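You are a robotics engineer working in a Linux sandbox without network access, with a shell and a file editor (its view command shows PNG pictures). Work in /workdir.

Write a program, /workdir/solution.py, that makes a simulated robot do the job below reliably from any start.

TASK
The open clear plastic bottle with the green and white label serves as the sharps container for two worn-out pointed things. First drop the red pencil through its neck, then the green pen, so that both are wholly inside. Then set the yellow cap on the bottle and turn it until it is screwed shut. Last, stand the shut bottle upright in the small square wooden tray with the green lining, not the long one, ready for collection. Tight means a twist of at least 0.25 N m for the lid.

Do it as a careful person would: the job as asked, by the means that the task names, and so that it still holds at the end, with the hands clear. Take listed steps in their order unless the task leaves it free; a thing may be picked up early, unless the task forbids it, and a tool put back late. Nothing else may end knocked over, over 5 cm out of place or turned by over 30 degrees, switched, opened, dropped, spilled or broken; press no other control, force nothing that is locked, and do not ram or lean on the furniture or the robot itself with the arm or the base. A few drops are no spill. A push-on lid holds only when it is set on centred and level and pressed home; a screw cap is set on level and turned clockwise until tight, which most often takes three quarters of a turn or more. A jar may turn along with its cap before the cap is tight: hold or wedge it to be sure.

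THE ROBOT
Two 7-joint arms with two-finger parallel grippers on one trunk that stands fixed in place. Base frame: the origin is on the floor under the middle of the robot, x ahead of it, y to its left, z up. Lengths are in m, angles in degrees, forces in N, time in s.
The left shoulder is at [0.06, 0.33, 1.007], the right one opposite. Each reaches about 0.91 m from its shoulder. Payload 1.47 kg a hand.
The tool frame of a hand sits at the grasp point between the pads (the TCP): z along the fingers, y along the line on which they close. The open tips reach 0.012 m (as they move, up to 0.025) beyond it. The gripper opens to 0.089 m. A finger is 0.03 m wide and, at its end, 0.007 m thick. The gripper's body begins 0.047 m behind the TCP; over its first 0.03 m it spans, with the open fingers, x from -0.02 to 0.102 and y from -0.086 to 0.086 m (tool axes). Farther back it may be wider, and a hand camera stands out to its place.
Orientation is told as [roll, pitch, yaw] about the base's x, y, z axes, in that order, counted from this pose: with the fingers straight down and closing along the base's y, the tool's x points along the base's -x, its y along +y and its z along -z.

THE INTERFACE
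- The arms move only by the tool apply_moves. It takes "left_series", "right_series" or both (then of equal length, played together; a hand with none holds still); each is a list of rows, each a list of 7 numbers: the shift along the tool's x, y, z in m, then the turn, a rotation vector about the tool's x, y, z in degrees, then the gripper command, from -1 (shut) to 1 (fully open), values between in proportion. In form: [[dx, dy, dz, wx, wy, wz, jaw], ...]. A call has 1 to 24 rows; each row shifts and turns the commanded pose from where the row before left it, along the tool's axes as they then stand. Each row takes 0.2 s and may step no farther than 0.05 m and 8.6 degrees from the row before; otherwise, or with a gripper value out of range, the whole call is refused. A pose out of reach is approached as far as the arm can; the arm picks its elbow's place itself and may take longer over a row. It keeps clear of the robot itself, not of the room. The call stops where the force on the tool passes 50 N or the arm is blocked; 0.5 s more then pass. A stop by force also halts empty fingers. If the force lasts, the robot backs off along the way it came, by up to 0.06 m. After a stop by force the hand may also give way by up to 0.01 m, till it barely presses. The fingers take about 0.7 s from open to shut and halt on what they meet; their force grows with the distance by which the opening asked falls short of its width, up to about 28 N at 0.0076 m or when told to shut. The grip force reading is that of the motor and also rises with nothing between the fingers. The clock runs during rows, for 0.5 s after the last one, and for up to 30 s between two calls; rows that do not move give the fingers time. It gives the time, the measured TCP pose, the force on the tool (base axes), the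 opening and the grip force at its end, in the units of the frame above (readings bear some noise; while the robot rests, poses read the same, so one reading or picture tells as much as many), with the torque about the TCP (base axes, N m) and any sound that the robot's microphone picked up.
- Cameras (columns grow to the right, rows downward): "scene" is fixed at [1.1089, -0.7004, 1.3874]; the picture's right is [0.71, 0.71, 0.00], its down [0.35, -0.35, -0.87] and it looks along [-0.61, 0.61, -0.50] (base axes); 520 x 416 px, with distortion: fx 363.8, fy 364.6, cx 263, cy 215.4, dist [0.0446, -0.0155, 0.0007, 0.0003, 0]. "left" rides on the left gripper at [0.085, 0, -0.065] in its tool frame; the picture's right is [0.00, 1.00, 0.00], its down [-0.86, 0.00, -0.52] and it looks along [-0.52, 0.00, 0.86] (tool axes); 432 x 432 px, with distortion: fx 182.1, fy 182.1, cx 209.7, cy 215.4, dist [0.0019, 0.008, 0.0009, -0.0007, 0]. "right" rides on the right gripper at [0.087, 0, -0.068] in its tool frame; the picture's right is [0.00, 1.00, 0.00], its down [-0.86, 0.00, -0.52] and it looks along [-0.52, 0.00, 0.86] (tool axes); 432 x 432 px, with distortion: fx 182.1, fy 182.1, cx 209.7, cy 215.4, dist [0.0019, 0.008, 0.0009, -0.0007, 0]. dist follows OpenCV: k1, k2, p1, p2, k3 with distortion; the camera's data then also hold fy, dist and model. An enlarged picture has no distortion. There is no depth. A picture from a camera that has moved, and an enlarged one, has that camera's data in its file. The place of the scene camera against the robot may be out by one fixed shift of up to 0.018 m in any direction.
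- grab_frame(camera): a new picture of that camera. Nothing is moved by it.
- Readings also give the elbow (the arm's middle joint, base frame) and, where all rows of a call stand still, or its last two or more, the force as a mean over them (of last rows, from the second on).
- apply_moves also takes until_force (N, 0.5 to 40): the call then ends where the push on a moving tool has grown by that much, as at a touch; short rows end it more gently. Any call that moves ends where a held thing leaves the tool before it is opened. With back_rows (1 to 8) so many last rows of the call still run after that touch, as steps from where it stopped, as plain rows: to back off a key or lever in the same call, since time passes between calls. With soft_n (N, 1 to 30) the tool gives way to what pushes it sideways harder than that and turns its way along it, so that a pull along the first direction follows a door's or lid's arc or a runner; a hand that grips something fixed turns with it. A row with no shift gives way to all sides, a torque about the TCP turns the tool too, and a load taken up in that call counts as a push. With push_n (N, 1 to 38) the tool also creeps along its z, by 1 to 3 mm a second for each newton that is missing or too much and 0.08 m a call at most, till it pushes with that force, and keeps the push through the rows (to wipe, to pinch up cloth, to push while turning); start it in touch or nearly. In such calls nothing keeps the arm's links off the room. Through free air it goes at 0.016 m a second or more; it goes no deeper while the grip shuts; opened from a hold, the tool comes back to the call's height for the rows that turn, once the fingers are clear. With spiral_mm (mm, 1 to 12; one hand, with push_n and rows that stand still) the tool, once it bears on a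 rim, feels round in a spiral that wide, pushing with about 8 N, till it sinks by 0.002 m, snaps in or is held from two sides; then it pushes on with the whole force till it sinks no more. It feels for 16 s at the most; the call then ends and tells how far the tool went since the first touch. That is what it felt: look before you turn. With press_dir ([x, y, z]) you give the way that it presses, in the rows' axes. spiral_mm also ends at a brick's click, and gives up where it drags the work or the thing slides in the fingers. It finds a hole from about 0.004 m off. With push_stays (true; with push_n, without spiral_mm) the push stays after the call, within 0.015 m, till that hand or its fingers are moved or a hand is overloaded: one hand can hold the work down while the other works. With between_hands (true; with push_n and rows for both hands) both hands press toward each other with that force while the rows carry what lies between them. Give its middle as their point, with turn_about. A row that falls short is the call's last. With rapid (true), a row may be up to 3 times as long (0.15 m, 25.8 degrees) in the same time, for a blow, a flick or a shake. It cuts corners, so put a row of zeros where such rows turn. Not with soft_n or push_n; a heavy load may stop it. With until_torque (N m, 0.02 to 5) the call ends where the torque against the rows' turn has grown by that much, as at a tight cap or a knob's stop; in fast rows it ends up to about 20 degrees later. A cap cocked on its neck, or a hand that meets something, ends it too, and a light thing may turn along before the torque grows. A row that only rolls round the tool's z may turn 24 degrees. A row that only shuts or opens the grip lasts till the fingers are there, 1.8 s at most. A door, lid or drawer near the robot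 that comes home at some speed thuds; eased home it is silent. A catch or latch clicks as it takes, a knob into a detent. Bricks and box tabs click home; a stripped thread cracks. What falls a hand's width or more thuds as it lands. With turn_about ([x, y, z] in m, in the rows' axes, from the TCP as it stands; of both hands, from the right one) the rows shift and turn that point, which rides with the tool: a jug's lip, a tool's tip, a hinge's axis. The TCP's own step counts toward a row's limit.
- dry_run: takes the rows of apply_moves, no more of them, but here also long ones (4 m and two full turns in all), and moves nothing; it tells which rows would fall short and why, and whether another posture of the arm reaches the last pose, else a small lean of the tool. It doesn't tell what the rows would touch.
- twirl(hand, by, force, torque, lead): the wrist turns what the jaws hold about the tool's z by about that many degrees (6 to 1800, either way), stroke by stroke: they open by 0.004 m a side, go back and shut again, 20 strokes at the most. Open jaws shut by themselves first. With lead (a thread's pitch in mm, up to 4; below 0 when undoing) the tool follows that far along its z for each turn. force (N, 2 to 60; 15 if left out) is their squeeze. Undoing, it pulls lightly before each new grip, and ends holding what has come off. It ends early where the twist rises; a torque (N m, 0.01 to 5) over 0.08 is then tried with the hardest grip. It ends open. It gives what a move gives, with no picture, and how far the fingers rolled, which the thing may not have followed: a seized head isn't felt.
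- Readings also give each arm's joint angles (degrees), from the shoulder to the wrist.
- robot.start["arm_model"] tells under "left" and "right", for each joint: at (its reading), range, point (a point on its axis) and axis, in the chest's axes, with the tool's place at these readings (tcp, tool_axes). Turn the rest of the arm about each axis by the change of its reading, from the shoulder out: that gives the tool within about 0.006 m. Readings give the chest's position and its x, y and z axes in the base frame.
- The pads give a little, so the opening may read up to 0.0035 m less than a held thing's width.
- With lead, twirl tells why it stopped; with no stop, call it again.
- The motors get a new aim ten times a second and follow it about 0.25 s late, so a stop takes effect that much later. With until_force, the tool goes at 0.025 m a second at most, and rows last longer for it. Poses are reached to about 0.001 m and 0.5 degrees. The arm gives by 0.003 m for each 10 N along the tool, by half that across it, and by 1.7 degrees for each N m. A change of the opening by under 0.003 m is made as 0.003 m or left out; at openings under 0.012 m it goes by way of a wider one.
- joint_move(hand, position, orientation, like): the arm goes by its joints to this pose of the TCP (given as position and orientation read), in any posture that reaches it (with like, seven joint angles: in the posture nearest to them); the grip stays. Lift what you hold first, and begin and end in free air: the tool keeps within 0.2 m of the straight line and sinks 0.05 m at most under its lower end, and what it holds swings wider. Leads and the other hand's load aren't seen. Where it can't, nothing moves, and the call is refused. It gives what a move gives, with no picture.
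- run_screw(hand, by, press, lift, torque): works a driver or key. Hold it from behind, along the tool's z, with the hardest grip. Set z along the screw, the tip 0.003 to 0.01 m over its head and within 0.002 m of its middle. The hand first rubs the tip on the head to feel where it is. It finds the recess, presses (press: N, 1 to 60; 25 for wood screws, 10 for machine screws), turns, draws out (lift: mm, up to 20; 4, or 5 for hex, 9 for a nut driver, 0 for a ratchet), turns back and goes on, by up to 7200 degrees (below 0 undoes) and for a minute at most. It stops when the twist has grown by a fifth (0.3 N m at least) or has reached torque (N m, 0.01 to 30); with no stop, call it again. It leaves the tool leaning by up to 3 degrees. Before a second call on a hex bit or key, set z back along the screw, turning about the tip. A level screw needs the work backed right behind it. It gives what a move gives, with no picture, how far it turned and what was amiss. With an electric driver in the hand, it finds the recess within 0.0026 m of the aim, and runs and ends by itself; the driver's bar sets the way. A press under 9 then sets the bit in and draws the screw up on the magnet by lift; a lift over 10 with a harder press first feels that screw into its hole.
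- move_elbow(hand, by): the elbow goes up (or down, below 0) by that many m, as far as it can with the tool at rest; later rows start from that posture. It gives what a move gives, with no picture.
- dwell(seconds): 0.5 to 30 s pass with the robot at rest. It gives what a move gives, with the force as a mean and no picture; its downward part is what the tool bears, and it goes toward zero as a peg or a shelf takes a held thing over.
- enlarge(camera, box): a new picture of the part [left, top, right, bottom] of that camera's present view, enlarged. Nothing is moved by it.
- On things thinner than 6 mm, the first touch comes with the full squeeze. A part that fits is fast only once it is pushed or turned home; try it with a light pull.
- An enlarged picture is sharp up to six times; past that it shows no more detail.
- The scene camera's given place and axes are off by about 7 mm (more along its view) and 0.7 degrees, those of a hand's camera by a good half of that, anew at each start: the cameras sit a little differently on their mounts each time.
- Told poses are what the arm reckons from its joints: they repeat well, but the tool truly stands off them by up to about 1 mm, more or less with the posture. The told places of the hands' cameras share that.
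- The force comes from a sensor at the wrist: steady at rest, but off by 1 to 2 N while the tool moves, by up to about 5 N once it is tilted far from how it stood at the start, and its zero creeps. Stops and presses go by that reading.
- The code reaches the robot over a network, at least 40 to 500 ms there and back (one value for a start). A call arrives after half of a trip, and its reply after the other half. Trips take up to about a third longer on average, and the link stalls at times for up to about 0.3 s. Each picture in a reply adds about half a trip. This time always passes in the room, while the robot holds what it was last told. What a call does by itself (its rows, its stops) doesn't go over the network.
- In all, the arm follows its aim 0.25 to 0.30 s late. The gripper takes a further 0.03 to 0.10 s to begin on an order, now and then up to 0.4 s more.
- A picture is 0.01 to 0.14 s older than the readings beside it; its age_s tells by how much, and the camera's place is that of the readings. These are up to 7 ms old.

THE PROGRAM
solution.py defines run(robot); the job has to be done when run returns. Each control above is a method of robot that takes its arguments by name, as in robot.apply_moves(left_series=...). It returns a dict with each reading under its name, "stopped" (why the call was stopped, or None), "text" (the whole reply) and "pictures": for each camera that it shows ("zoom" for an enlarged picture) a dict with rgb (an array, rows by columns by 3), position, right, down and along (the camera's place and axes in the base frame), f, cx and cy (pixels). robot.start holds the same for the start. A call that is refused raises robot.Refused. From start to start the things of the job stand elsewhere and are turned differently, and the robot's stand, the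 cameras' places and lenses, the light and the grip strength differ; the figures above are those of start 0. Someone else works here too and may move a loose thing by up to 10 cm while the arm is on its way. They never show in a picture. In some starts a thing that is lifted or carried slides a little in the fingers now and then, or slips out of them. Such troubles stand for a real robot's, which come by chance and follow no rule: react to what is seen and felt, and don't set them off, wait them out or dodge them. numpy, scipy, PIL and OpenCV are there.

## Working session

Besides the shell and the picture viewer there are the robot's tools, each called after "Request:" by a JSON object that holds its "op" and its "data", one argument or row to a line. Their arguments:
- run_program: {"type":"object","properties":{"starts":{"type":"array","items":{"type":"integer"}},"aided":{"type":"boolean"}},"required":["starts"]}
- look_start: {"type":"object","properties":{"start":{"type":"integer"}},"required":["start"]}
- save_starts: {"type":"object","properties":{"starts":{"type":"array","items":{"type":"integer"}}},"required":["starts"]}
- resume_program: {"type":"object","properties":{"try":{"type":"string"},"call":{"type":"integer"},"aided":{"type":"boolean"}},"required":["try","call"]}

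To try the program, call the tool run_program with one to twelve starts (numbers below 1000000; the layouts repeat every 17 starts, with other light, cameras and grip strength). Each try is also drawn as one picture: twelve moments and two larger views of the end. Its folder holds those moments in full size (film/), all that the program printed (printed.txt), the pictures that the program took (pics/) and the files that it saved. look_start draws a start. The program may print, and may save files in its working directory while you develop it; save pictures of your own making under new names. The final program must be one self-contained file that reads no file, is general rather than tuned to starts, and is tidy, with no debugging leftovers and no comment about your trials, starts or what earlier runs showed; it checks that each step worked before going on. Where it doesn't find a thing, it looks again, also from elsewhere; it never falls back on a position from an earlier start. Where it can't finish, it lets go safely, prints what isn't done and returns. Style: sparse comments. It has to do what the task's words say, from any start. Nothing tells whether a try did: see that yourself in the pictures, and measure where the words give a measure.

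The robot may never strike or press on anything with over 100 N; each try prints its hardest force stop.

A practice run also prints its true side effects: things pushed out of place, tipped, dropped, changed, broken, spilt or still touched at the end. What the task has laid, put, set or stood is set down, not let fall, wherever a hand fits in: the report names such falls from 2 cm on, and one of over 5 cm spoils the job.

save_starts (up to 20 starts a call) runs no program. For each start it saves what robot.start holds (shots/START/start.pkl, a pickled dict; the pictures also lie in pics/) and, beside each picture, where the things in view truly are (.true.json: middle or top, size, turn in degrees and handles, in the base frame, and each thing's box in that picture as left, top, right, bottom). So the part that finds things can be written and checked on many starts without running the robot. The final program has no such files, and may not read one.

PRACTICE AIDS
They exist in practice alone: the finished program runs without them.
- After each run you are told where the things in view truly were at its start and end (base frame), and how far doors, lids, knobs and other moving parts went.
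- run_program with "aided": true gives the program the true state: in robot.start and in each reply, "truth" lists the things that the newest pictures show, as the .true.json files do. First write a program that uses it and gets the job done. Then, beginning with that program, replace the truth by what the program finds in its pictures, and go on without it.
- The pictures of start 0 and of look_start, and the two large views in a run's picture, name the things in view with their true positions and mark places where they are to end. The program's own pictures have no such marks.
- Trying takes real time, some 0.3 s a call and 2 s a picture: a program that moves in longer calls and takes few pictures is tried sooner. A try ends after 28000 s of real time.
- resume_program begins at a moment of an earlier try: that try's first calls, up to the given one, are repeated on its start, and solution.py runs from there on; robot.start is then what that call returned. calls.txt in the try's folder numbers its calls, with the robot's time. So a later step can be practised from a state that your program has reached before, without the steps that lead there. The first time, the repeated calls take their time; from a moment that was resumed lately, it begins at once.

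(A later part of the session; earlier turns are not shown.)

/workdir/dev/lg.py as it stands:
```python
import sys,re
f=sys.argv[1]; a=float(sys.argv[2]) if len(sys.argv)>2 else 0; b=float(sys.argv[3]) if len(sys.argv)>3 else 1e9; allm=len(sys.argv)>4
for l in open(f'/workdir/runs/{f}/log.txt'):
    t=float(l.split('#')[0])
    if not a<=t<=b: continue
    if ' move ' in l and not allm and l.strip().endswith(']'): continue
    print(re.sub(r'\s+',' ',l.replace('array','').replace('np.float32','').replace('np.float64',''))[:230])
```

```bash
cd /workdir; ls runs runs/009_start7 runs/009_start7/film; python3 dev/lg.py 009_start7 150 420 all
```

```text
runs:
002_start0
003_start0
004_start0
005_start0
006_start0
007_start18
007_start19
007_start20
007_start21
007_start22
007_start23
008_start0
008_start14
008_start2
008_start7
009_start0
009_start11
009_start2
009_start7

runs/009_start7:
calls.txt
film
film.png
log.txt
pics
printed.txt
solution.py

runs/009_start7/film:
00_0s.png
01_21s.png
02_48s.png
03_68s.png
04_91s.png
05_108s.png
06_137s.png
07_169s.png
08_218s.png
09_260s.png
10_322s.png
11_362s.png
150.1#92 move left [0.523, 0.024, 0.996, 306.7, 0.0, 0.0] miss [0.4, 0.1, 0.3, 0.0, 0.2, 0.0] j [77, 23, -53, 92, 19, 74, 148] 
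151.9#94 move left [0.523, 0.024, 0.978, 306.7, 0.0, 0.0] miss [0.5, -0.1, 9.1, 0.0, 0.2, 0.0] j [77, 23, -53, 93, 19, 73, 147] stopped in row 4 (left hand): the force on the tool changed by as much as was asked; the commanded pos
151.9#94 seated 0.009099999999999997 [0.5232 0.0237 0.9876] [-0.2, -0.5, 1.1] 
151.9#94 TROUBLE screw the cap on the cap did not go over the neck 
159.5#96 move left [0.63, 0.171, 0.808, 148.843, 0.0, 0.0] miss [-0.3, 1.3, -0.3, 0.1, -0.1, -0.2] j [37, 37, -25, 97, 19, 51, -28] 
161.4#97 move left [0.63, 0.171, 0.778, 148.843, 0.0, 0.0] miss [0.7, 0.0, -1.2, 0.1, -0.3, -0.1] j [36, 40, -24, 97, 21, 48, -28] 
184.7#108 survey [0.5241 0.0239 0.9475] [0.2025 0.225 ] 
198.0#111 move right [0.507, -0.105, 1.07, 82.333, 9.339, 69.374] miss [-0.1, -0.7, -0.5, -0.1, 0.0, -0.0] j [122, 12, -124, 128, 84, 80, 60] 
201.1#112 move left [0.394, 0.04, 1.103, -7.667, 45.589, -6.137] miss [1.3, -0.1, 0.5, 0.1, 0.1, 0.0] j [49, -31, 3, 139, -43, 44, -112] 
201.1#113 near left find_ring 0.01 [0.5231 0.0238 0.9475] [0.3562] 0.8888888888888888 0.000811287978165191 
203.4#114 move right [0.506, -0.105, 0.865, 82.383, 9.279, 69.382] miss [0.5, 0.6, 0.3, 0.1, 0.0, 0.2] j [134, -29, -127, 132, 77, 48, 34] 
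204.6#115 move left [0.393, 0.04, 1.103, -7.617, 45.594, -6.098] miss [0.2, 0.5, 0.9, 0.0, 0.1, 0.0] j [49, -31, 3, 139, -43, 45, -112] 
204.6#116 near left find_ring 0.01 [0.5231 0.0236 0.9475] [0.348] 0.9333333333333333 0.0008553004666931872 
206.1#117 move right [0.514, -0.046, 0.865, 82.372, 9.291, 69.381] miss [0.0, -0.7, -0.3, 0.0, -0.0, 0.1] j [142, -33, -125, 129, 82, 40, 33] 
207.2#118 move left [0.393, 0.04, 1.103, -7.628, 45.593, -6.106] miss [0.2, -0.5, -0.2, 0.0, -0.4, 0.1] j [49, -31, 3, 138, -42, 45, -112] 
207.2#119 near left find_ring 0.01 [0.5233 0.0238 0.9475] [0.3596] 0.9111111111111111 0.0008856886408944415 
209.5#120 move right [0.522, 0.016, 0.865, 82.369, 9.296, 69.38] miss [-0.0, 0.9, 0.1, -0.0, 0.1, -0.0] j [151, -38, -124, 123, 87, 32, 32] 
210.7#121 move right [0.522, 0.016, 0.865, 82.369, 9.296, 69.38] miss [0.1, -0.7, -0.7, 0.2, -0.6, 0.2] j [151, -38, -124, 123, 86, 33, 33] 
212.5#122 hold 0.0609 [0.2, 0.3, 0.0] 
217.7#123 move left [0.635, 0.171, 1.03, 149.492, 0.0, 0.0] miss [-0.3, 0.5, -0.5, 0.4, 0.1, -0.1] j [27, 25, -17, 74, 7, 82, -19] 
219.2#124 move left [0.635, 0.171, 0.91, 149.492, 0.0, 0.0] miss [-0.1, 0.1, 0.3, -0.2, 0.0, 0.0] j [30, 28, -18, 90, 9, 64, -21] 
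219.2#125 near left find_cap 0.01 [0.6321 0.1711 0.75 ] [0.4498] 1.0 0.0007502589295917328 
221.1#126 move left [0.632, 0.171, 0.82, 149.492, 0.0, 0.0] miss [-0.5, -0.5, 0.1, -0.2, 0.0, 0.0] j [29, 34, -16, 96, 11, 51, -22] 
221.1#127 near left find_cap 0.01 None [0.2818] 0.37777777777777777 0.0044288160863362935 
221.1#128 near left find_cap 0.13 [0.6324 0.1702 0.75 ] [0.2936] 0.9777777777777777 0.0007768290041005988 
222.9#129 move left [0.632, 0.17, 0.796, 149.492, 0.0, 0.0] miss [1.2, -0.4, 0.5, -0.2, 0.1, -0.1] j [28, 37, -15, 96, 12, 49, -22] 
224.4#130 move left [0.632, 0.17, 0.778, 149.492, 0.0, 0.0] miss [-1.0, 0.3, -0.5, 0.3, 0.0, 0.0] j [28, 38, -14, 97, 12, 46, -22] 
225.5#131 move left [0.632, 0.17, 0.778, 149.492, 0.0, 0.0] miss [0.2, -0.0, -0.3, -0.2, 0.0, 0.0] j [28, 38, -14, 97, 12, 46, -23] 
226.9#132 cap picked 0.0313 [ 0.0001 -0. -0.0004 -0.1924 0. 0. ] 
229.2#133 move left [0.632, 0.17, 1.03, 149.492, 0.0, 0.0] miss [0.6, 0.5, 0.1, 0.3, -0.1, -0.0] j [28, 25, -18, 74, 8, 82, -19] 
231.1#134 move left [0.523, 0.024, 1.03, 126.517, 0.0, 0.0] miss [-0.9, -0.6, 0.6, -0.1, 0.1, 0.1] j [40, 15, -8, 87, 2, 77, -22] 
231.1#135 near left find_ring 0.01 [0.5235 0.0248 0.9475] [0.292] 0.9111111111111111 0.00034649114245509296 
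235.3#137 move left [0.523, 0.025, 1.03, 306.614, 0.0, 0.0] miss [0.4, 0.0, -1.0, 0.1, 0.3, -0.1] j [57, 17, -28, 88, 8, 77, 155] 
235.3#138 near left find_ring 0.01 [0.5238 0.0255 0.9475] [0.341] 0.9333333333333333 0.00034824454015151894 
235.3#138 calib left [1.5 2.6 2.8] [-0.17 0.35 0.26] cost 6.5 [0.5236 0.0251 0.9475] [ 0.2 -0.1 -0.1 -0.2 0.1 -0.1] 
235.3#139 held cap [0.0015 0.0002 0.0275] 1.0 0.00025492283062559655 
237.2#140 move left [0.524, 0.024, 0.996, 306.701, 0.0, 0.0] miss [-0.5, 0.5, 0.0, -0.0, -0.1, 0.0] j [57, 18, -28, 92, 8, 73, 154] 
238.3#141 move left [0.524, 0.024, 0.996, 306.701, 0.0, 0.0] miss [0.1, -0.5, -0.2, -0.0, -0.1, 0.0] j [57, 18, -28, 92, 8, 73, 154] 
240.4#143 move left [0.524, 0.024, 0.978, 306.701, 0.0, 0.0] miss [-0.0, -0.0, 5.1, -0.0, 0.1, -0.2] j [57, 18, -27, 94, 9, 70, 154] stopped in row 4 (left hand): the force on the tool changed by as much as was asked; the commande
240.4#143 seated 0.005099999999999993 [0.5242 0.0238 0.9836] [0.3, -0.1, 0.3] 
245.9#144 turn [ 0.5242 0.0237 0.9822 186.7002 -0.076 -0.2103] [-1.2, 0.1, 5.3] [-0.05, 0.16, 0.03] 0.0313 None 
251.5#145 turn [ 0.5242 0.0241 0.981 66.8998 -0.1704 -0.1447] [-0.5, 0.0, 3.5] [0.12, 0.14, 0.04] 0.0313 None 
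252.8#146 turn [ 0.5239 0.0241 0.9809 57.5998 -0.2224 0.0227] [0.1, 0.2, 0.7] [0.0, 0.11, -0.17] 0.0313 stopped in row 4 (left hand): the torque grew by the amount asked; the commanded pose is now the measured one 
253.9#147 turn [ 0.5244 0.0242 0.9808 55.3999 -0.1391 -0.0255] [0.5, 0.1, 0.7] [0.0, 0.04, -0.22] 0.0313 stopped in row 2 (left hand): the torque grew by the amount asked; the commanded pose is now the measured one 
255.1#148 turn [ 0.5244 0.0243 0.9808 53.2999 -0.1399 -0.0204] [-0.2, -0.1, 0.9] [0.01, 0.05, -0.26] 0.0313 stopped in row 2 (left hand): the torque grew by the amount asked; the commanded pose is now the measured one 
256.2#149 turn [ 0.5245 0.0245 0.9808 51.6998 -0.2024 -0.095 ] [0.0, -0.5, 0.3] [0.05, 0.05, -0.25] 0.0313 stopped in row 2 (left hand): the torque grew by the amount asked; the commanded pose is now the measured one 
257.3#150 turn [ 0.5247 0.0248 0.9807 49.8998 -0.2053 -0.0886] [0.0, -0.3, 0.5] [0.05, 0.04, -0.24] 0.0313 stopped in row 2 (left hand): the torque grew by the amount asked; the commanded pose is now the measured one 
258.4#151 turn [ 0.5246 0.0248 0.9807 48.2998 -0.2077 -0.0828] [-0.3, 0.0, 0.6] [0.03, 0.03, -0.34] 0.0313 stopped in row 2 (left hand): the torque grew by the amount asked; the commanded pose is now the measured one 
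259.5#152 turn [ 0.5248 0.0248 0.9807 46.2997 -0.2828 -0.0064] [-0.5, 0.3, 1.0] [0.0, 0.05, -0.34] 0.0313 stopped in row 2 (left hand): the torque grew by the amount asked; the commanded pose is now the measured one 
260.7#153 turn [ 0.525 0.0251 0.9807 44.7992 -0.4243 0.0015] [0.1, 0.0, 0.6] [0.01, 0.05, -0.36] 0.0313 stopped in row 2 (left hand): the torque grew by the amount asked; the commanded pose is now the measured one 
261.8#154 turn [ 0.5251 0.0254 0.9807 42.8992 -0.424 0.0155] [-0.5, 0.1, 0.8] [0.03, 0.02, -0.27] 0.0313 stopped in row 2 (left hand): the torque grew by the amount asked; the commanded pose is now the measured one 
262.9#155 turn [ 0.5251 0.0256 0.9807 41.699 -0.4982 -0.0421] [-0.3, 0.3, 0.5] [0.03, 0.06, -0.34] 0.0313 stopped in row 2 (left hand): the torque grew by the amount asked; the commanded pose is now the measured one 
264.0#156 turn [ 0.5252 0.0259 0.9807 39.999 -0.4993 -0.0273] [0.2, 0.3, 0.4] [0.01, 0.09, -0.34] 0.0313 stopped in row 2 (left hand): the torque grew by the amount asked; the commanded pose is now the measured one 
265.1#157 turn [ 0.5257 0.026 0.9809 38.299 -0.4998 -0.0125] [0.2, 0.4, 0.7] [0.0, 0.07, -0.27] 0.0313 stopped in row 2 (left hand): the torque grew by the amount asked; the commanded pose is now the measured one 
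266.2#158 turn [ 0.5259 0.0263 0.9809 36.8987 -0.58 -0.0603] [-0.3, 0.4, 0.7] [0.0, 0.07, -0.34] 0.0313 stopped in row 2 (left hand): the torque grew by the amount asked; the commanded pose is now the measured one 
267.3#159 turn [ 0.526 0.0267 0.9808 35.2987 -0.5814 -0.0441] [-0.5, 0.2, 0.5] [0.0, -0.02, -0.32] 0.0313 stopped in row 2 (left hand): the torque grew by the amount asked; the commanded pose is now the measured one 
268.4#160 turn [ 0.5263 0.0269 0.9808 33.4987 -0.5825 -0.0258] [-0.1, 0.3, 0.7] [0.01, 0.04, -0.3] 0.0313 stopped in row 2 (left hand): the torque grew by the amount asked; the commanded pose is now the measured one 
269.5#161 turn [ 0.5265 0.0271 0.9807 31.8991 -0.5302 -0.0944] [-0.2, 0.4, 0.7] [0.02, 0.01, -0.27] 0.0313 stopped in row 2 (left hand): the torque grew by the amount asked; the commanded pose is now the measured one 
270.7#162 turn [ 0.5269 0.0272 0.9806 30.2993 -0.4463 -0.0291] [0.0, 0.0, 0.6] [0.05, 0.02, -0.25] 0.0313 stopped in row 2 (left hand): the torque grew by the amount asked; the commanded pose is now the measured one 
271.8#163 turn [ 0.5271 0.0275 0.9806 28.7993 -0.4469 -0.0174] [0.1, -0.1, 0.4] [0.06, 0.03, -0.19] 0.0313 stopped in row 2 (left hand): the torque grew by the amount asked; the commanded pose is now the measured one 
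272.9#164 turn [ 0.5276 0.0276 0.9808 27.7997 -0.4005 -0.0981] [0.2, 0.0, 0.6] [0.05, 0.03, -0.2] 0.0313 stopped in row 2 (left hand): the torque grew by the amount asked; the commanded pose is now the measured one 
273.9#165 turn [ 0.528 0.0279 0.9808 26.3997 -0.3132 -0.0438] [0.5, 0.1, 0.5] [0.05, 0.05, -0.28] 0.0313 stopped in row 2 (left hand): the torque grew by the amount asked; the commanded pose is now the measured one 
275.2#166 turn [ 0.5282 0.0281 0.9804 24.7997 -0.3143 -0.0351] [0.2, 0.0, 0.4] [0.05, 0.01, -0.29] 0.0313 stopped in row 2 (left hand): the torque grew by the amount asked; the commanded pose is now the measured one 
276.2#167 turn [ 0.5284 0.0281 0.9804 23.3 -0.2755 -0.1187] [0.2, -0.2, 1.1] [0.05, 0.05, -0.25] 0.0315 stopped in row 2 (left hand): the torque grew by the amount asked; the commanded pose is now the measured one 
277.3#168 turn [ 0.5287 0.0282 0.9804 21.5 -0.2791 -0.11 ] [0.0, 0.6, 0.8] [-0.01, 0.02, -0.25] 0.0315 stopped in row 2 (left hand): the torque grew by the amount asked; the commanded pose is now the measured one 
278.4#169 turn [ 0.5289 0.0282 0.9805 20.2002 -0.1532 -0.1629] [0.2, 0.2, 0.4] [0.02, 0.03, -0.29] 0.0315 stopped in row 2 (left hand): the torque grew by the amount asked; the commanded pose is now the measured one 
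279.6#170 turn [ 0.5293 0.0285 0.9805 18.2002 -0.1588 -0.1575] [0.4, 0.0, 0.7] [0.05, 0.04, -0.38] 0.0315 stopped in row 2 (left hand): the torque grew by the amount asked; the commanded pose is now the measured one 
280.7#171 turn [ 0.5298 0.0289 0.9806 16.6002 -0.0387 -0.2202] [0.1, 0.4, 0.6] [0.0, 0.03, -0.29] 0.0315 stopped in row 2 (left hand): the torque grew by the amount asked; the commanded pose is now the measured one 
281.8#172 turn [ 0.5301 0.0289 0.9805 14.8003 -0.02 -0.3156] [-0.2, 0.6, 0.6] [-0.02, -0.04, -0.29] 0.0315 stopped in row 2 (left hand): the torque grew by the amount asked; the commanded pose is now the measured one 
282.9#173 turn [ 0.5306 0.0289 0.9804 13.2 0.0685 -0.2921] [0.2, 0.5, 0.5] [0.03, 0.03, -0.31] 0.0313 stopped in row 2 (left hand): the torque grew by the amount asked; the commanded pose is now the measured one 
284.0#174 turn [ 0.5308 0.029 0.9804 11.4 0.0593 -0.2941] [0.1, 0.6, 0.7] [0.03, 0.01, -0.33] 0.0313 stopped in row 2 (left hand): the torque grew by the amount asked; the commanded pose is now the measured one 
285.2#175 turn [ 0.5312 0.0287 0.98 9.7997 0.1496 -0.2786] [0.2, 0.5, 0.7] [0.0, 0.01, -0.4] 0.0313 stopped in row 2 (left hand): the torque grew by the amount asked; the commanded pose is now the measured one 
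286.3#176 turn [ 0.5317 0.0289 0.98 8.0997 0.1554 -0.3819] [0.4, 0.0, 0.3] [0.07, 0.01, -0.32] 0.0313 stopped in row 2 (left hand): the torque grew by the amount asked; the commanded pose is now the measured one 
287.4#177 turn [ 0.532 0.029 0.9804 6.4993 0.244 -0.3748] [0.3, 0.0, 0.5] [0.05, 0.04, -0.28] 0.0313 stopped in row 2 (left hand): the torque grew by the amount asked; the commanded pose is now the measured one 
288.6#178 turn [ 0.5323 0.029 0.9804 4.9993 0.2341 -0.381 ] [0.1, 0.4, 0.8] [0.03, 0.05, -0.31] 0.0309 stopped in row 2 (left hand): the torque grew by the amount asked; the commanded pose is now the measured one 
289.7#179 turn [ 0.5324 0.0288 0.9801 2.899 0.3198 -0.3843] [0.6, -0.1, 0.6] [0.09, 0.04, -0.34] 0.0313 stopped in row 2 (left hand): the torque grew by the amount asked; the commanded pose is now the measured one 
290.8#180 turn [ 0.5328 0.0287 0.98 1.2986 0.409 -0.3908] [0.4, -0.2, 0.6] [0.04, 0.0, -0.19] 0.0313 stopped in row 2 (left hand): the torque grew by the amount asked; the commanded pose is now the measured one 
291.9#181 turn [ 0.5332 0.0286 0.9804 0.0986 0.4007 -0.3993] [0.4, -0.5, 0.7] [0.09, 0.01, -0.2] 0.0313 stopped in row 2 (left hand): the torque grew by the amount asked; the commanded pose is now the measured one 
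293.0#182 turn [ 0.5337 0.0288 0.9804 -1.1014 0.3922 -0.4076] [0.9, 0.0, 0.4] [0.05, 0.04, -0.21] 0.0313 stopped in row 2 (left hand): the torque grew by the amount asked; the commanded pose is now the measured one 
294.1#183 turn [ 0.5342 0.0287 0.9802 -2.6022 0.4768 -0.5222] [0.5, 0.3, 0.2] [0.03, 0.01, -0.14] 0.0313 stopped in row 2 (left hand): the torque grew by the amount asked; the commanded pose is now the measured one 
295.1#184 turn [ 0.5342 0.0286 0.9802 -3.5022 0.4685 -0.5296] [0.5, 0.1, 0.9] [0.03, 0.03, -0.17] 0.0313 stopped in row 2 (left hand): the torque grew by the amount asked; the commanded pose is now the measured one 
296.2#185 turn [ 0.5343 0.0285 0.9802 -4.5022 0.4592 -0.5377] [0.5, -0.2, 0.6] [0.06, 0.05, -0.15] 0.0313 stopped in row 2 (left hand): the torque grew by the amount asked; the commanded pose is now the measured one 
297.2#186 turn [ 0.5347 0.0283 0.9802 -5.9026 0.5454 -0.559 ] [0.4, 0.0, 0.5] [0.09, 0.02, -0.22] 0.0313 stopped in row 2 (left hand): the torque grew by the amount asked; the commanded pose is now the measured one 
298.4#187 turn [ 0.5347 0.0282 0.9803 -7.2026 0.5326 -0.5713] [0.5, -0.2, 0.9] [0.08, 0.05, -0.24] 0.0315 stopped in row 2 (left hand): the torque grew by the amount asked; the commanded pose is now the measured one 
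299.5#188 turn [ 0.5348 0.0281 0.9803 -8.3031 0.6205 -0.5958] [0.2, -0.1, 0.5] [0.05, 0.05, -0.24] 0.0315 stopped in row 2 (left hand): the torque grew by the amount asked; the commanded pose is now the measured one 
300.5#189 turn [ 0.5351 0.0282 0.9803 -9.8026 0.5061 -0.5948] [0.4, 0.0, 1.1] [0.07, 0.04, -0.25] 0.0315 stopped in row 2 (left hand): the torque grew by the amount asked; the commanded pose is now the measured one 
301.6#190 turn [ 0.5355 0.0278 0.9802 -11.2026 0.4914 -0.607 ] [0.5, -0.5, 0.4] [0.07, 0.06, -0.17] 0.0315 stopped in row 1 (left hand): the torque grew by the amount asked; the commanded pose is now the measured one 
308.3#194 turn [ 0.5352 0.0285 0.9807 220.5009 0.1726 -0.5101] [-0.7, -0.1, 0.1] [0.08, 0.12, -0.16] 0.0315 stopped in row 2 (left hand): the torque grew by the amount asked; the commanded pose is now the measured one 
309.4#195 turn [ 0.5354 0.0286 0.9806 219.0013 0.0815 -0.5774] [-0.3, -0.2, 0.4] [0.05, 0.11, -0.18] 0.0315 stopped in row 2 (left hand): the torque grew by the amount asked; the commanded pose is now the measured one 
310.4#196 turn [ 0.5359 0.029 0.9806 217.2017 -0.0163 -0.6401] [0.1, 0.3, 0.2] [0.05, 0.07, -0.29] 0.0315 stopped in row 2 (left hand): the torque grew by the amount asked; the commanded pose is now the measured one 
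311.5#197 turn [ 0.5363 0.029 0.9806 215.1017 -0.0397 -0.6391] [0.1, 0.3, 0.6] [0.02, 0.07, -0.25] 0.0315 stopped in row 2 (left hand): the torque grew by the amount asked; the commanded pose is now the measured one 
312.6#198 turn [ 0.5365 0.0292 0.9807 213.2017 -0.0609 -0.6374] [-0.3, 0.6, 0.8] [0.03, 0.02, -0.26] 0.0313 stopped in row 2 (left hand): the torque grew by the amount asked; the commanded pose is now the measured one 
313.7#199 turn [ 0.5369 0.0292 0.9807 211.1017 -0.0842 -0.6347] [0.1, 0.3, 0.4] [0.04, 0.02, -0.28] 0.0313 stopped in row 2 (left hand): the torque grew by the amount asked; the commanded pose is now the measured one 
314.8#200 turn [ 0.5374 0.0292 0.9804 209.1016 0.0297 -0.6702] [0.3, 0.5, 0.5] [0.02, 0.02, -0.32] 0.0313 stopped in row 2 (left hand): the torque grew by the amount asked; the commanded pose is now the measured one 
316.0#201 turn [ 0.5379 0.0293 0.9803 206.6021 -0.089 -0.7156] [0.3, 0.0, 0.6] [0.08, 0.03, -0.35] 0.0313 stopped in row 2 (left hand): the torque grew by the amount asked; the commanded pose is now the measured one 
317.1#202 turn [ 0.5382 0.0293 0.9803 204.6018 0.0186 -0.7613] [0.6, 0.0, 0.4] [0.05, 0.03, -0.19] 0.0313 stopped in row 2 (left hand): the torque grew by the amount asked; the commanded pose is now the measured one 
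318.2#203 turn [ 0.5385 0.0293 0.9803 203.3024 -0.0905 -0.8011] [0.4, -0.2, 0.7] [0.1, 0.04, -0.16] 0.0313 stopped in row 2 (left hand): the torque grew by the amount asked; the commanded pose is now the measured one 
319.3#204 turn [ 0.5385 0.0291 0.9803 201.5024 -0.1156 -0.7979] [0.3, -0.1, 0.7] [0.1, 0.1, -0.19] 0.0313 stopped in row 2 (left hand): the torque grew by the amount asked; the commanded pose is now the measured one 
320.4#205 turn [ 0.5387 0.029 0.9803 199.8024 -0.1392 -0.7941] [0.0, 0.1, 0.8] [0.06, 0.04, -0.15] 0.0313 stopped in row 2 (left hand): the torque grew by the amount asked; the commanded pose is now the measured one 
321.4#206 turn [ 0.539 0.029 0.9803 198.1024 -0.1627 -0.7896] [-0.3, -0.3, 0.8] [0.09, 0.06, -0.2] 0.0313 stopped in row 2 (left hand): the torque grew by the amount asked; the commanded pose is now the measured one 
322.5#207 turn [ 0.5391 0.029 0.9803 196.5026 -0.309 -0.7173] [0.4, -0.1, 0.8] [0.06, 0.07, -0.11] 0.0313 stopped in row 2 (left hand): the torque grew by the amount asked; the commanded pose is now the measured one 
323.6#208 turn [ 0.5395 0.029 0.9803 195.2031 -0.2989 -0.8066] [0.7, 0.2, 0.1] [0.01, 0.03, -0.2] 0.0315 stopped in row 2 (left hand): the torque grew by the amount asked; the commanded pose is now the measured one 
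324.6#209 turn [ 0.5397 0.0288 0.9805 193.4031 -0.3241 -0.7968] [0.6, -0.3, 0.4] [0.06, 0.02, -0.22] 0.0315 stopped in row 2 (left hand): the torque grew by the amount asked; the commanded pose is now the measured one 
325.7#210 turn [ 0.54 0.0286 0.9804 191.9031 -0.3449 -0.7881] [0.3, -0.1, 0.5] [0.06, 0.05, -0.27] 0.0315 stopped in row 2 (left hand): the torque grew by the amount asked; the commanded pose is now the measured one 
326.8#211 turn [ 0.5404 0.0284 0.9806 189.8031 -0.3735 -0.7749] [0.3, -0.5, 0.0] [0.12, 0.01, -0.3] 0.0315 stopped in row 2 (left hand): the torque grew by the amount asked; the commanded pose is now the measured one 
327.9#212 turn [ 0.5408 0.0281 0.9806 187.5028 -0.2921 -0.8454] [0.6, -0.1, 0.3] [0.06, 0.03, -0.29] 0.0315 stopped in row 2 (left hand): the torque grew by the amount asked; the commanded pose is now the measured one 
329.0#213 turn [ 0.5414 0.0281 0.9804 185.5021 -0.2219 -0.8251] [0.3, -0.1, 0.0] [0.09, 0.03, -0.3] 0.0313 stopped in row 2 (left hand): the torque grew by the amount asked; the commanded pose is now the measured one 
330.1#214 turn [ 0.5418 0.0278 0.9804 183.2021 -0.2549 -0.8155] [0.3, -0.1, 0.2] [0.07, 0.0, -0.33] 0.0313 stopped in row 2 (left hand): the torque grew by the amount asked; the commanded pose is now the measured one 
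331.2#215 turn [ 0.5419 0.0276 0.98 181.2021 -0.2832 -0.8061] [0.4, -0.3, 0.5] [0.1, 0.06, -0.34] 0.0313 stopped in row 2 (left hand): the torque grew by the amount asked; the commanded pose is now the measured one 
332.3#216 turn [ 0.5423 0.0274 0.98 179.0014 -0.2139 -0.7964] [0.4, -0.3, -0.1] [0.06, -0.01, -0.32] 0.0309 stopped in row 2 (left hand): the torque grew by the amount asked; the commanded pose is now the measured one 
333.4#217 turn [ 0.5427 0.0272 0.9802 176.7014 -0.2457 -0.7872] [0.5, -0.6, 0.4] [0.09, 0.04, -0.26] 0.0313 stopped in row 2 (left hand): the torque grew by the amount asked; the commanded pose is now the measured one 
334.7#218 turn [ 0.5432 0.027 0.9802 174.8014 -0.2717 -0.7786] [0.7, -0.6, 0.1] [0.09, 0.02, -0.23] 0.0313 stopped in row 2 (left hand): the torque grew by the amount asked; the commanded pose is now the measured one 
335.8#219 turn [ 0.5433 0.0267 0.9803 173.2014 -0.2933 -0.7707] [1.0, -0.4, 0.4] [0.06, 0.01, -0.14] 0.0313 stopped in row 2 (left hand): the torque grew by the amount asked; the commanded pose is now the measured one 
336.9#220 turn [ 0.5435 0.0264 0.9803 171.9007 -0.2117 -0.7779] [0.8, -0.3, 0.3] [0.01, 0.02, 0.04] 0.0313 stopped in row 2 (left hand): the torque grew by the amount asked; the commanded pose is now the measured one 
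337.9#221 turn [ 0.5436 0.0263 0.9804 171.3007 -0.2199 -0.7757] [0.9, -0.4, 0.2] [0.06, 0.07, 0.0] 0.0313 stopped in row 2 (left hand): the torque grew by the amount asked; the commanded pose is now the measured one 
338.9#222 turn [ 0.5439 0.0262 0.9803 170.3014 -0.3319 -0.7549] [1.0, -0.4, 0.6] [0.12, 0.07, -0.18] 0.0313 stopped in row 2 (left hand): the torque grew by the amount asked; the commanded pose is now the measured one 
340.0#223 turn [ 0.5439 0.0259 0.9804 168.6012 -0.3344 -0.6467] [0.9, -0.2, 0.6] [0.09, 0.05, -0.19] 0.0313 stopped in row 2 (left hand): the torque grew by the amount asked; the commanded pose is now the measured one 
341.1#224 turn [ 0.5444 0.0257 0.9804 166.7012 -0.3557 -0.6352] [0.7, -0.3, 0.3] [0.08, 0.02, -0.29] 0.0315 stopped in row 2 (left hand): the torque grew by the amount asked; the commanded pose is now the measured one 
342.2#225 turn [ 0.5445 0.0253 0.9802 164.9012 -0.3754 -0.6237] [0.3, -0.6, 0.4] [0.09, 0.04, -0.19] 0.0315 stopped in row 2 (left hand): the torque grew by the amount asked; the commanded pose is now the measured one 
343.3#226 turn [ 0.5446 0.0251 0.9803 163.1014 -0.4239 -0.7073] [0.4, -0.4, 0.5] [0.05, 0.05, -0.15] 0.0315 stopped in row 2 (left hand): the torque grew by the amount asked; the commanded pose is now the measured one 
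344.4#227 turn [ 0.5446 0.0248 0.9802 161.5006 -0.3169 -0.6321] [0.4, -0.6, 0.4] [0.1, 0.0, -0.23] 0.0315 stopped in row 2 (left hand): the torque grew by the amount asked; the commanded pose is now the measured one 
345.5#228 turn [ 0.5448 0.0244 0.98 159.6006 -0.3377 -0.6212] [0.2, -0.1, 0.7] [0.06, 0.04, -0.22] 0.0315 stopped in row 2 (left hand): the torque grew by the amount asked; the commanded pose is now the measured one 
346.6#229 turn [ 0.5447 0.024 0.98 157.7005 -0.3202 -0.5172] [0.4, -0.6, 0.3] [0.09, 0.04, -0.23] 0.0315 stopped in row 2 (left hand): the torque grew by the amount asked; the commanded pose is now the measured one 
347.6#230 turn [ 0.5447 0.0236 0.9803 155.8005 -0.3372 -0.5063] [0.3, -0.4, 0.5] [0.08, 0.03, -0.25] 0.0313 stopped in row 2 (left hand): the torque grew by the amount asked; the commanded pose is now the measured one 
348.8#231 turn [ 0.5448 0.0234 0.9803 154.0005 -0.3529 -0.4954] [0.9, -0.4, 0.7] [0.07, 0.09, -0.25] 0.0313 stopped in row 2 (left hand): the torque grew by the amount asked; the commanded pose is now the measured one 
349.8#232 turn [ 0.545 0.0233 0.9803 152.4005 -0.3666 -0.4854] [0.3, -0.7, 0.3] [0.05, 0.05, -0.27] 0.0313 stopped in row 2 (left hand): the torque grew by the amount asked; the commanded pose is now the measured one 
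350.9#233 turn [ 0.5451 0.023 0.9802 150.4005 -0.3833 -0.4723] [0.0, -0.5, 0.5] [0.1, -0.03, -0.34] 0.0313 stopped in row 2 (left hand): the torque grew by the amount asked; the commanded pose is now the measured one 
352.0#234 turn [ 0.545 0.0224 0.9802 148.4 -0.3144 -0.511 ] [0.2, -0.2, 0.6] [0.08, 0.01, -0.28] 0.0313 stopped in row 2 (left hand): the torque grew by the amount asked; the commanded pose is now the measured one 
353.1#235 turn [ 0.5449 0.022 0.9801 146.2004 -0.3612 -0.3599] [0.0, 0.0, 0.5] [0.08, 0.06, -0.24] 0.0313 stopped in row 2 (left hand): the torque grew by the amount asked; the commanded pose is now the measured one 
353.1#235 TROUBLE screw the cap on the cap would not get tight 
356.6#237 ['heard: thud'] 
```

```bash
cd /workdir; cat runs/006_start0/printed.txt | cut -c1-260 | tail -40; echo ------; cat runs/009_start7/printed.txt; tail -12 runs/009_start7/calls.txt | cut -c1-200
```

```text
slow left [0.5105, 0.0205, 0.9811] [-0.2, 0.1, 37.4] [11.4, 15.5, 26.3, 96.8, -7.1, 69.2, -103.3] F [0.1, -0.6, 0.6] [0.05, 0.01, 0.02] gap 0.0311 28.2 t 119.5 stopped in row 7 (left hand): the torque grew by the amount asked; the commanded pose is now the mea
step left [0.5106, 0.0204, 0.9811] [-0.2, 0.2, 36.8] [11.3, 15.6, 26.4, 96.8, -7.1, 69.2, -103.9] F [0.1, -0.8, 0.3] [0.04, 0.0, 0.23] gap 0.0311 27.8 t 120.2 None []
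[0.07, -0.03, 0.18] [-0.1, -74.9, -2.9]
step left [0.5106, 0.0204, 0.9811] [-0.2, 0.2, 35.7] [11.2, 15.6, 26.5, 96.8, -7.1, 69.2, -104.9] F [0.2, -0.8, 0.2] [0.05, 0.0, 0.26] gap 0.0311 28.0 t 121.0 None []
[0.08, 0.0, 0.17] [-0.1, -74.9, -2.9]
step left [0.5106, 0.0204, 0.9811] [-0.2, 0.1, 34.7] [11.1, 15.6, 26.6, 96.8, -7.2, 69.2, -105.9] F [0.1, -0.7, 0.0] [0.06, 0.01, 0.28] gap 0.0311 28.1 t 121.8 None []
[0.09, -0.02, 0.17] [0.0, -74.9, -3.0]
step left [0.5106, 0.0204, 0.981] [-0.2, 0.1, 33.4] [11.0, 15.6, 26.8, 96.8, -7.2, 69.2, -107.1] F [0.1, -0.7, -0.1] [0.05, 0.0, 0.3] gap 0.0311 27.8 t 122.6 None []
[0.08, 0.02, 0.12] [0.0, -74.9, -3.0]
step left [0.5106, 0.0204, 0.981] [-0.2, 0.1, 32.4] [10.9, 15.6, 26.9, 96.8, -7.3, 69.2, -108.1] F [-0.1, -0.6, 0.1] [0.03, -0.03, 0.32] gap 0.0311 28.1 t 123.3 None []
[0.09, -0.01, 0.11] [0.0, -74.9, -3.1]
step left [0.5106, 0.0204, 0.981] [-0.2, 0.1, 31.5] [10.8, 15.7, 27.0, 96.7, -7.3, 69.3, -109.0] F [0.1, -0.6, 0.3] [0.03, 0.02, 0.34] gap 0.0311 28.7 t 124.1 None []
[0.09, -0.01, 0.07] [0.0, -74.9, -3.1]
step left [0.5106, 0.0204, 0.981] [-0.2, 0.1, 30.6] [10.7, 15.7, 27.1, 96.7, -7.3, 69.3, -109.9] F [0.0, -0.7, 0.1] [0.05, 0.0, 0.35] gap 0.0311 27.6 t 124.9 None []
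[0.09, -0.03, 0.07] [0.0, -74.9, -3.1]
step left [0.5107, 0.0204, 0.981] [-0.2, 0.2, 29.7] [10.6, 15.7, 27.2, 96.7, -7.4, 69.3, -110.7] F [-0.1, -0.7, 0.1] [0.03, -0.03, 0.36] gap 0.0311 28.0 t 125.7 None []
[0.08, 0.03, 0.06] [0.0, -74.9, -3.1]
step left [0.5107, 0.0204, 0.981] [-0.2, 0.2, 28.7] [10.5, 15.7, 27.3, 96.7, -7.4, 69.3, -111.7] F [-0.2, -0.7, 0.1] [0.03, -0.03, 0.37] gap 0.0311 27.8 t 126.5 None []
[0.08, -0.01, 0.04] [0.0, -74.9, -3.1]
step left [0.5107, 0.0204, 0.981] [-0.2, 0.2, 27.5] [10.4, 15.8, 27.4, 96.7, -7.4, 69.3, -112.9] F [-0.1, -1.1, 0.2] [0.08, -0.02, 0.41] gap 0.0311 28.0 t 127.2 None []
[0.09, 0.01, 0.02] [-0.1, -74.9, -3.2]
step left [0.5107, 0.0204, 0.981] [-0.2, 0.2, 26.7] [10.3, 15.8, 27.5, 96.7, -7.5, 69.3, -113.8] F [-0.1, -0.9, 0.0] [0.04, -0.01, 0.41] gap 0.0311 27.6 t 128.0 None []
[0.07, -0.02, -0.02] [-0.1, -74.9, -3.2]
step left [0.5107, 0.0204, 0.981] [-0.2, 0.2, 25.5] [10.2, 15.8, 27.7, 96.7, -7.5, 69.3, -114.9] F [0.1, -1.0, 0.1] [0.05, 0.02, 0.44] gap 0.0311 27.5 t 128.8 None []
[0.07, 0.01, -0.04] [-0.1, -74.9, -3.2]
step left [0.5107, 0.0204, 0.9809] [-0.2, 0.2, 24.5] [10.1, 15.8, 27.8, 96.7, -7.5, 69.3, -115.9] F [0.0, -0.8, 0.4] [0.03, 0.03, 0.46] gap 0.0311 28.4 t 129.6 None []
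[0.08, -0.02, -0.05] [-0.1, -74.9, -3.3]
step left [0.5107, 0.0204, 0.9809] [-0.2, 0.1, 23.3] [10.0, 15.8, 27.9, 96.7, -7.6, 69.3, -117.0] F [0.1, -1.0, 0.3] [0.07, 0.01, 0.47] gap 0.0311 28.0 t 130.3 None []
[0.08, -0.01, -0.07] [-0.1, -74.9, -3.3]
dwell left [0.5107, 0.0204, 0.9809] [-0.2, 0.1, 23.4] [10.0, 15.8, 27.9, 96.7, -7.6, 69.3, -117.0] F [-0.2, -1.0, 0.1] [0.05, -0.03, 0.46] gap 0.0311 27.6 t 131.9 None []
go left [0.5107 0.0204 0.9809] err [-0.1  0.   0.1] 0.1 [10.0, 15.8, 27.9, 96.7, -7.6, 69.3, -117.0] F [-0.2, -0.3, 0.4] [0.05, -0.04, 0.01] gap 0.0451 0.1 [] t 132.9
go left [0.5106 0.0204 0.981 ] err [0.1 0.  0. ] 0.0 [10.0, 15.8, 27.9, 96.7, -7.6, 69.3, -117.0] F [-0.1, -0.3, 0.4] [0.04, -0.03, 0.0] gap 0.0311 27.7 [] t 134.0
step left [0.5107, 0.0203, 0.981] [-0.3, 0.2, 23.0] [9.9, 15.8, 27.9, 96.7, -7.6, 69.3, -117.3] F [-0.1, -0.5, 0.3] [0.02, -0.03, 0.1] gap 0.0311 27.9 t 134.8 None []
step left [0.5107, 0.0204, 0.981] [-0.3, 0.2, 22.8] [9.9, 15.8, 28.0, 96.8, -7.5, 69.2, -117.5] F [0.1, -0.6, 0.1] [0.04, 0.0, 0.18] gap 0.0311 27.9 t 135.6 None []
step left [0.5107, 0.0204, 0.981] [-0.3, 0.2, 22.4] [9.8, 15.8, 28.0, 96.8, -7.5, 69.2, -118.0] F [0.0, -0.7, 0.3] [0.03, -0.01, 0.33] gap 0.0311 28.1 t 136.3 None []
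step left [0.5107, 0.0204, 0.981] [-0.3, 0.2, 22.1] [9.8, 15.8, 28.1, 96.8, -7.5, 69.2, -118.2] F [0.0, -1.0, 0.2] [0.05, -0.02, 0.43] gap 0.0311 27.7 t 137.1 None []
step left [0.5107, 0.0204, 0.981] [-0.3, 0.2, 21.9] [9.8, 15.8, 28.1, 96.8, -7.5, 69.2, -118.5] F [0.1, -0.8, 0.1] [0.05, 0.02, 0.47] gap 0.0311 28.2 t 137.9 None []
------
Could not screw the cap on: the cap did not go over the neck.
Could not screw the cap on: the cap would not get tight.
Not done: screw the cap on, stand the bottle in the tray.
227 344.4 s apply_moves
228 345.5 s apply_moves
229 346.6 s apply_moves
230 347.6 s apply_moves
231 348.8 s apply_moves
232 349.8 s apply_moves
233 350.9 s apply_moves
234 352.0 s apply_moves
235 353.1 s apply_moves
236 355.2 s apply_moves
237 356.6 s apply_moves
238 361.6 s apply_moves
```

View /workdir/runs/009_start7/film/10_322s.png

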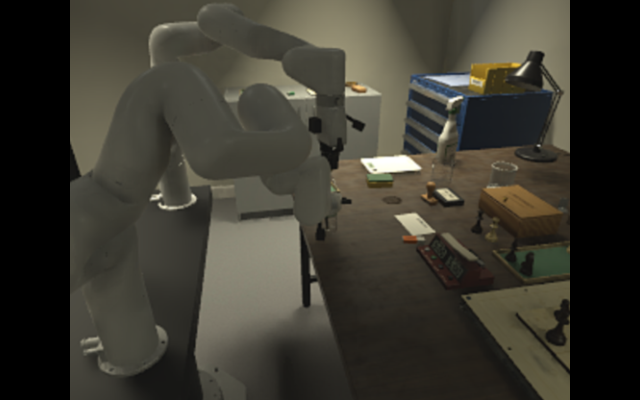

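```bash
cd /workdir; python3 dev/lg.py 009_start0 0 75 all; echo; python3 dev/lg.py 009_start0 75 240 | grep -v ' turn '
```

```text
2.3#5 survey [0.4931 0.1318 0.9475] [0.2291 0. ] 
15.7#8 move left [0.493, 0.132, 1.03, 215.402, 0.0, 0.0] miss [-0.0, 0.3, -0.5, 0.1, 0.1, -0.1] j [85, -1, -60, 107, -1, 73, 61] 
15.7#9 near left find_ring 0.01 [0.4886 0.1384 0.9475] [0.2165] 0.8888888888888888 -0.00041200927490265556 
19.4#11 move left [0.489, 0.138, 1.03, 35.899, 0.0, 0.0] miss [-0.8, 0.0, 0.2, 0.2, -0.0, -0.1] j [96, -6, -70, 109, -6, 73, -115] 
19.4#12 near left find_ring 0.01 [0.4879 0.1302 0.9475] [0.1918] 0.8888888888888888 -0.0006282786041838503 
21.9#13 move left [0.354, 0.125, 1.104, 2.08, 45.97, 1.669] miss [0.2, 0.3, -0.5, 0.1, -0.0, 0.1] j [81, -50, -16, 146, -58, 74, -96] 
21.9#14 near left find_ring 0.01 [0.4916 0.1295 0.9475] [0.3754] 0.9111111111111111 0.00041147176539898703 
21.9#14 calib left [ 2.8 2.8 -12.5] [0.07 0.3 0.14] cost 7.2 [0.4882 0.1341 0.9475] [-0.1 0.1 -0. -0. -0.3 -0.1 0.2 0.3 0.3] 
27.1#16 move right [0.438, -0.309, 1.03, 245.261, 0.0, 0.0] miss [-0.7, 0.8, -0.8, -0.3, -0.5, 0.1] j [36, -22, -28, 126, -10, 75, -52] 
28.6#17 move right [0.438, -0.309, 0.906, 245.261, 0.0, 0.0] miss [0.4, -0.7, 0.8, 0.4, 0.1, 0.2] j [35, -15, -31, 141, -10, 52, -55] 
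28.6#18 stick pencil (([ 0.485 , -0.2199, 0.7538]), ([0.4231, 0.9061, 0. ])) [(1.0, 1.16), (1.0, -0.45), (0.6, -2.95), (0.6, 0.05)] 
30.2#19 move right [0.443, -0.311, 0.821, 244.972, 0.0, 0.0] miss [1.0, 0.0, -0.1, 0.0, 0.1, -0.2] j [36, -2, -33, 146, -2, 36, -60] 
30.2#20 stick pencil (([ 0.4842, -0.2196, 0.7538]), ([0.4195, 0.9078, 0. ])) [(0.89, 0.5), (0.89, -1.16), (0.25, -2.99), (0.25, -0.05)] 
31.4#21 move right [0.442, -0.31, 0.794, 245.197, 0.0, 0.0] miss [-0.7, 0.0, 0.5, -0.2, 0.2, -0.2] j [36, 3, -32, 147, 3, 30, -64] 
32.8#22 move right [0.442, -0.31, 0.776, 245.197, 0.0, 0.0] miss [0.1, 0.9, 0.1, -0.2, -0.1, 0.2] j [35, 7, -31, 147, 8, 28, -68] 
33.8#23 move right [0.442, -0.31, 0.776, 245.197, 0.0, 0.0] miss [-0.5, -0.2, -0.6, 0.3, -0.1, 0.2] j [35, 7, -31, 147, 8, 27, -69] 
34.7#24 picked 9.999999999998899e-05 0.0077 [0.0, -0.9, 0.1] 
36.7#25 move right [0.442, -0.31, 1.03, 245.197, 0.0, 0.0] miss [-0.6, 0.2, -0.1, -0.1, 0.0, -0.2] j [37, -22, -29, 125, -11, 74, -52] 
41.6#26 ['heard: thud, thud'] 
41.6#26 move right [0.493, 0.012, 1.088, 92.301, -3.613, 89.927] miss [-0.4, -0.2, 1.3, -0.2, 3.6, -87.2] j [40, 14, -4, 80, 3, 85, 124] stopped in row 22 (right hand): the held thing left the tool; the commanded pose is now the m
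41.6#26 TROUBLE drop the pencil in the right arm was blocked 
57.3#36 survey [0.4872 0.1338 0.9475] [0.2434 0. ] 
71.4#39 move right [0.488, -0.004, 1.03, 103.663, 0.0, 0.0] miss [0.1, 0.1, 0.2, -0.2, -0.0, 0.1] j [77, 16, -47, 92, 12, 77, 105] 
72.7#40 move right [0.488, -0.004, 0.906, 103.663, 0.0, 0.0] miss [0.2, -0.7, -0.1, -0.1, -0.1, 0.1] j [77, 22, -45, 106, 18, 59, 101] 
72.7#41 stick pencil (([ 0.5124, -0.1132, 0.7538]), ([ 0.2363, -0.9717, -0. ])) [(1.0, -0.74), (1.0, 1.17), (0.66, 0.07), (0.66, -3.24)] 
74.5#42 move right [0.489, -0.016, 0.821, 103.671, 0.0, 0.0] miss [-1.0, 0.3, -0.9, 0.0, -0.1, 0.1] j [74, 29, -42, 112, 26, 48, 95] 
74.5#43 stick pencil (([ 0.5124, -0.1129, 0.7538]), ([ 0.2345, -0.9721, -0. ])) [(0.98, -1.09), (0.98, 0.5), (0.65, -0.24), (0.65, -3.12)] 

79.0#47 picked -0.0008000000000000229 0.0077 [0.2, -0.8, 0.0] 
87.5#51 near left find_ring 0.01 [0.4896 0.1337 0.9475] [0.3396] 0.8888888888888888 0.001179171891706053 
88.7#53 held 0.79 0.8333333333333334 [0.097 0. 0.0224] [1. 0. 0.0004] 
88.7#53 ring [0.4883 0.1339 0.9475] [0.4896 0.1337 0.9475] 
92.9#56 held 0.71 0.7407407407407407 [0.0984 0. 0.022 ] [ 1. -0. 0.0009] 
92.9#56 inserted -0.00046372955663698257 [0.4881 0.1338 0.9475] [0.4896 0.1337 0.9475] [0.4901 0.1332 0.911 ] [0.4899 0.1333 0.963 ] 
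94.3#57 ['heard: thud'] 
96.1#59 after 0.022034338 -0.026719572 
98.7#60 DONE drop the pencil in 
112.7#65 stick pen (([ 0.5337, -0.471 , 0.755 ]), ([-0.9555, 0.2952, 0. ])) [(0.99, 1.0), (0.99, -1.38), (0.44, -0.13), (0.44, -0.24)] 
114.2#67 stick pen (([ 0.534 , -0.4724, 0.755 ]), ([-0.9583, 0.2856, 0. ])) [(0.98, 1.01), (0.98, -1.69), (0.45, -0.28), (0.45, -0.24)] 
128.3#72 stick pen (([ 0.5336, -0.471 , 0.755 ]), ([-0.9557, 0.2945, 0. ])) [(0.99, 1.01), (0.99, -1.5), (0.45, -0.58), (0.45, 0.16)] 
141.9#77 stick pen (([ 0.5336, -0.4709, 0.755 ]), ([-0.9561, 0.293 , 0. ])) [(0.99, 0.98), (0.99, -1.47), (0.44, -0.16), (0.44, -0.11)] 
143.6#79 stick pen (([ 0.5348, -0.4721, 0.755 ]), ([-0.9579, 0.2873, 0. ])) [(0.98, 1.04), (0.98, -1.6), (0.47, -0.5), (0.47, -0.03)] 
148.4#83 picked 0.00019999999999997797 0.0119 [-0.1, -0.7, -0.2] 
163.7#88 near left find_ring 0.01 [0.489 0.1337 0.9475] [0.3533] 0.8222222222222222 0.0011070006107786448 
165.7#90 held 0.58 0.6666666666666666 [0.1031 0. 0.0199] [ 1. 0. -0.0068] 
165.7#90 ring [0.4861 0.134 0.9475] [0.489 0.1337 0.9475] 
170.6#93 held 0.61 0.6296296296296297 [0.1025 0. 0.0197] [ 0.9999 0. -0.0116] 
170.6#93 inserted -0.0007730642076255734 [0.4876 0.1338 0.9475] [0.489 0.1337 0.9475] [0.4888 0.1341 0.9128] [0.4888 0.1342 0.963 ] 
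172.0#94 ['heard: thud'] 
173.6#96 after -0.013255939 -0.030172529 
176.2#97 DONE drop the pen in 
185.3#103 survey [0.4872 0.1336 0.9475] [0.2363 0. ] 
185.3#103 relocate [0.4872 0.1336 0.9475] [0.465 0.075 0.75 ] 815 
193.6#106 near left find_ring 0.01 [0.4877 0.1347 0.9475] [0.2132] 0.8 0.0009069300721932223 
198.2#110 neck gap 0.0269 
202.5#112 move left [0.462, 0.077, 0.959, 147.794, 10.154, -6.396] miss [0.0, 0.0, 4.6, -0.2, 0.0, 0.1] j [84, -11, -50, 128, -12, 47, 9] stopped in row 8 (left hand): the force on the tool changed by as much as was asked; the com
202.5#112 set down 0.0006496383882590474 0.0269 [-0.2, -0.6, 1.1] 
222.6#121 near left find_ring 0.01 [0.4644 0.0758 0.9475] [0.3789] 0.8 0.00111663823727487 
225.4#124 near left find_ring 0.01 [0.463 0.0761 0.9475] [0.3732] 0.8 0.0005242575269295193 
227.5#127 near left find_ring 0.01 [0.4646 0.0758 0.9475] [0.3435] 0.8222222222222222 0.0011377780488601313 
231.9#130 hold 0.0612 [2.2, -3.3, 0.7] 
239.8#134 near left find_cap 0.01 [0.5795 0.1703 0.75 ] [0.4623] 1.0 0.0005808959346438986 
```

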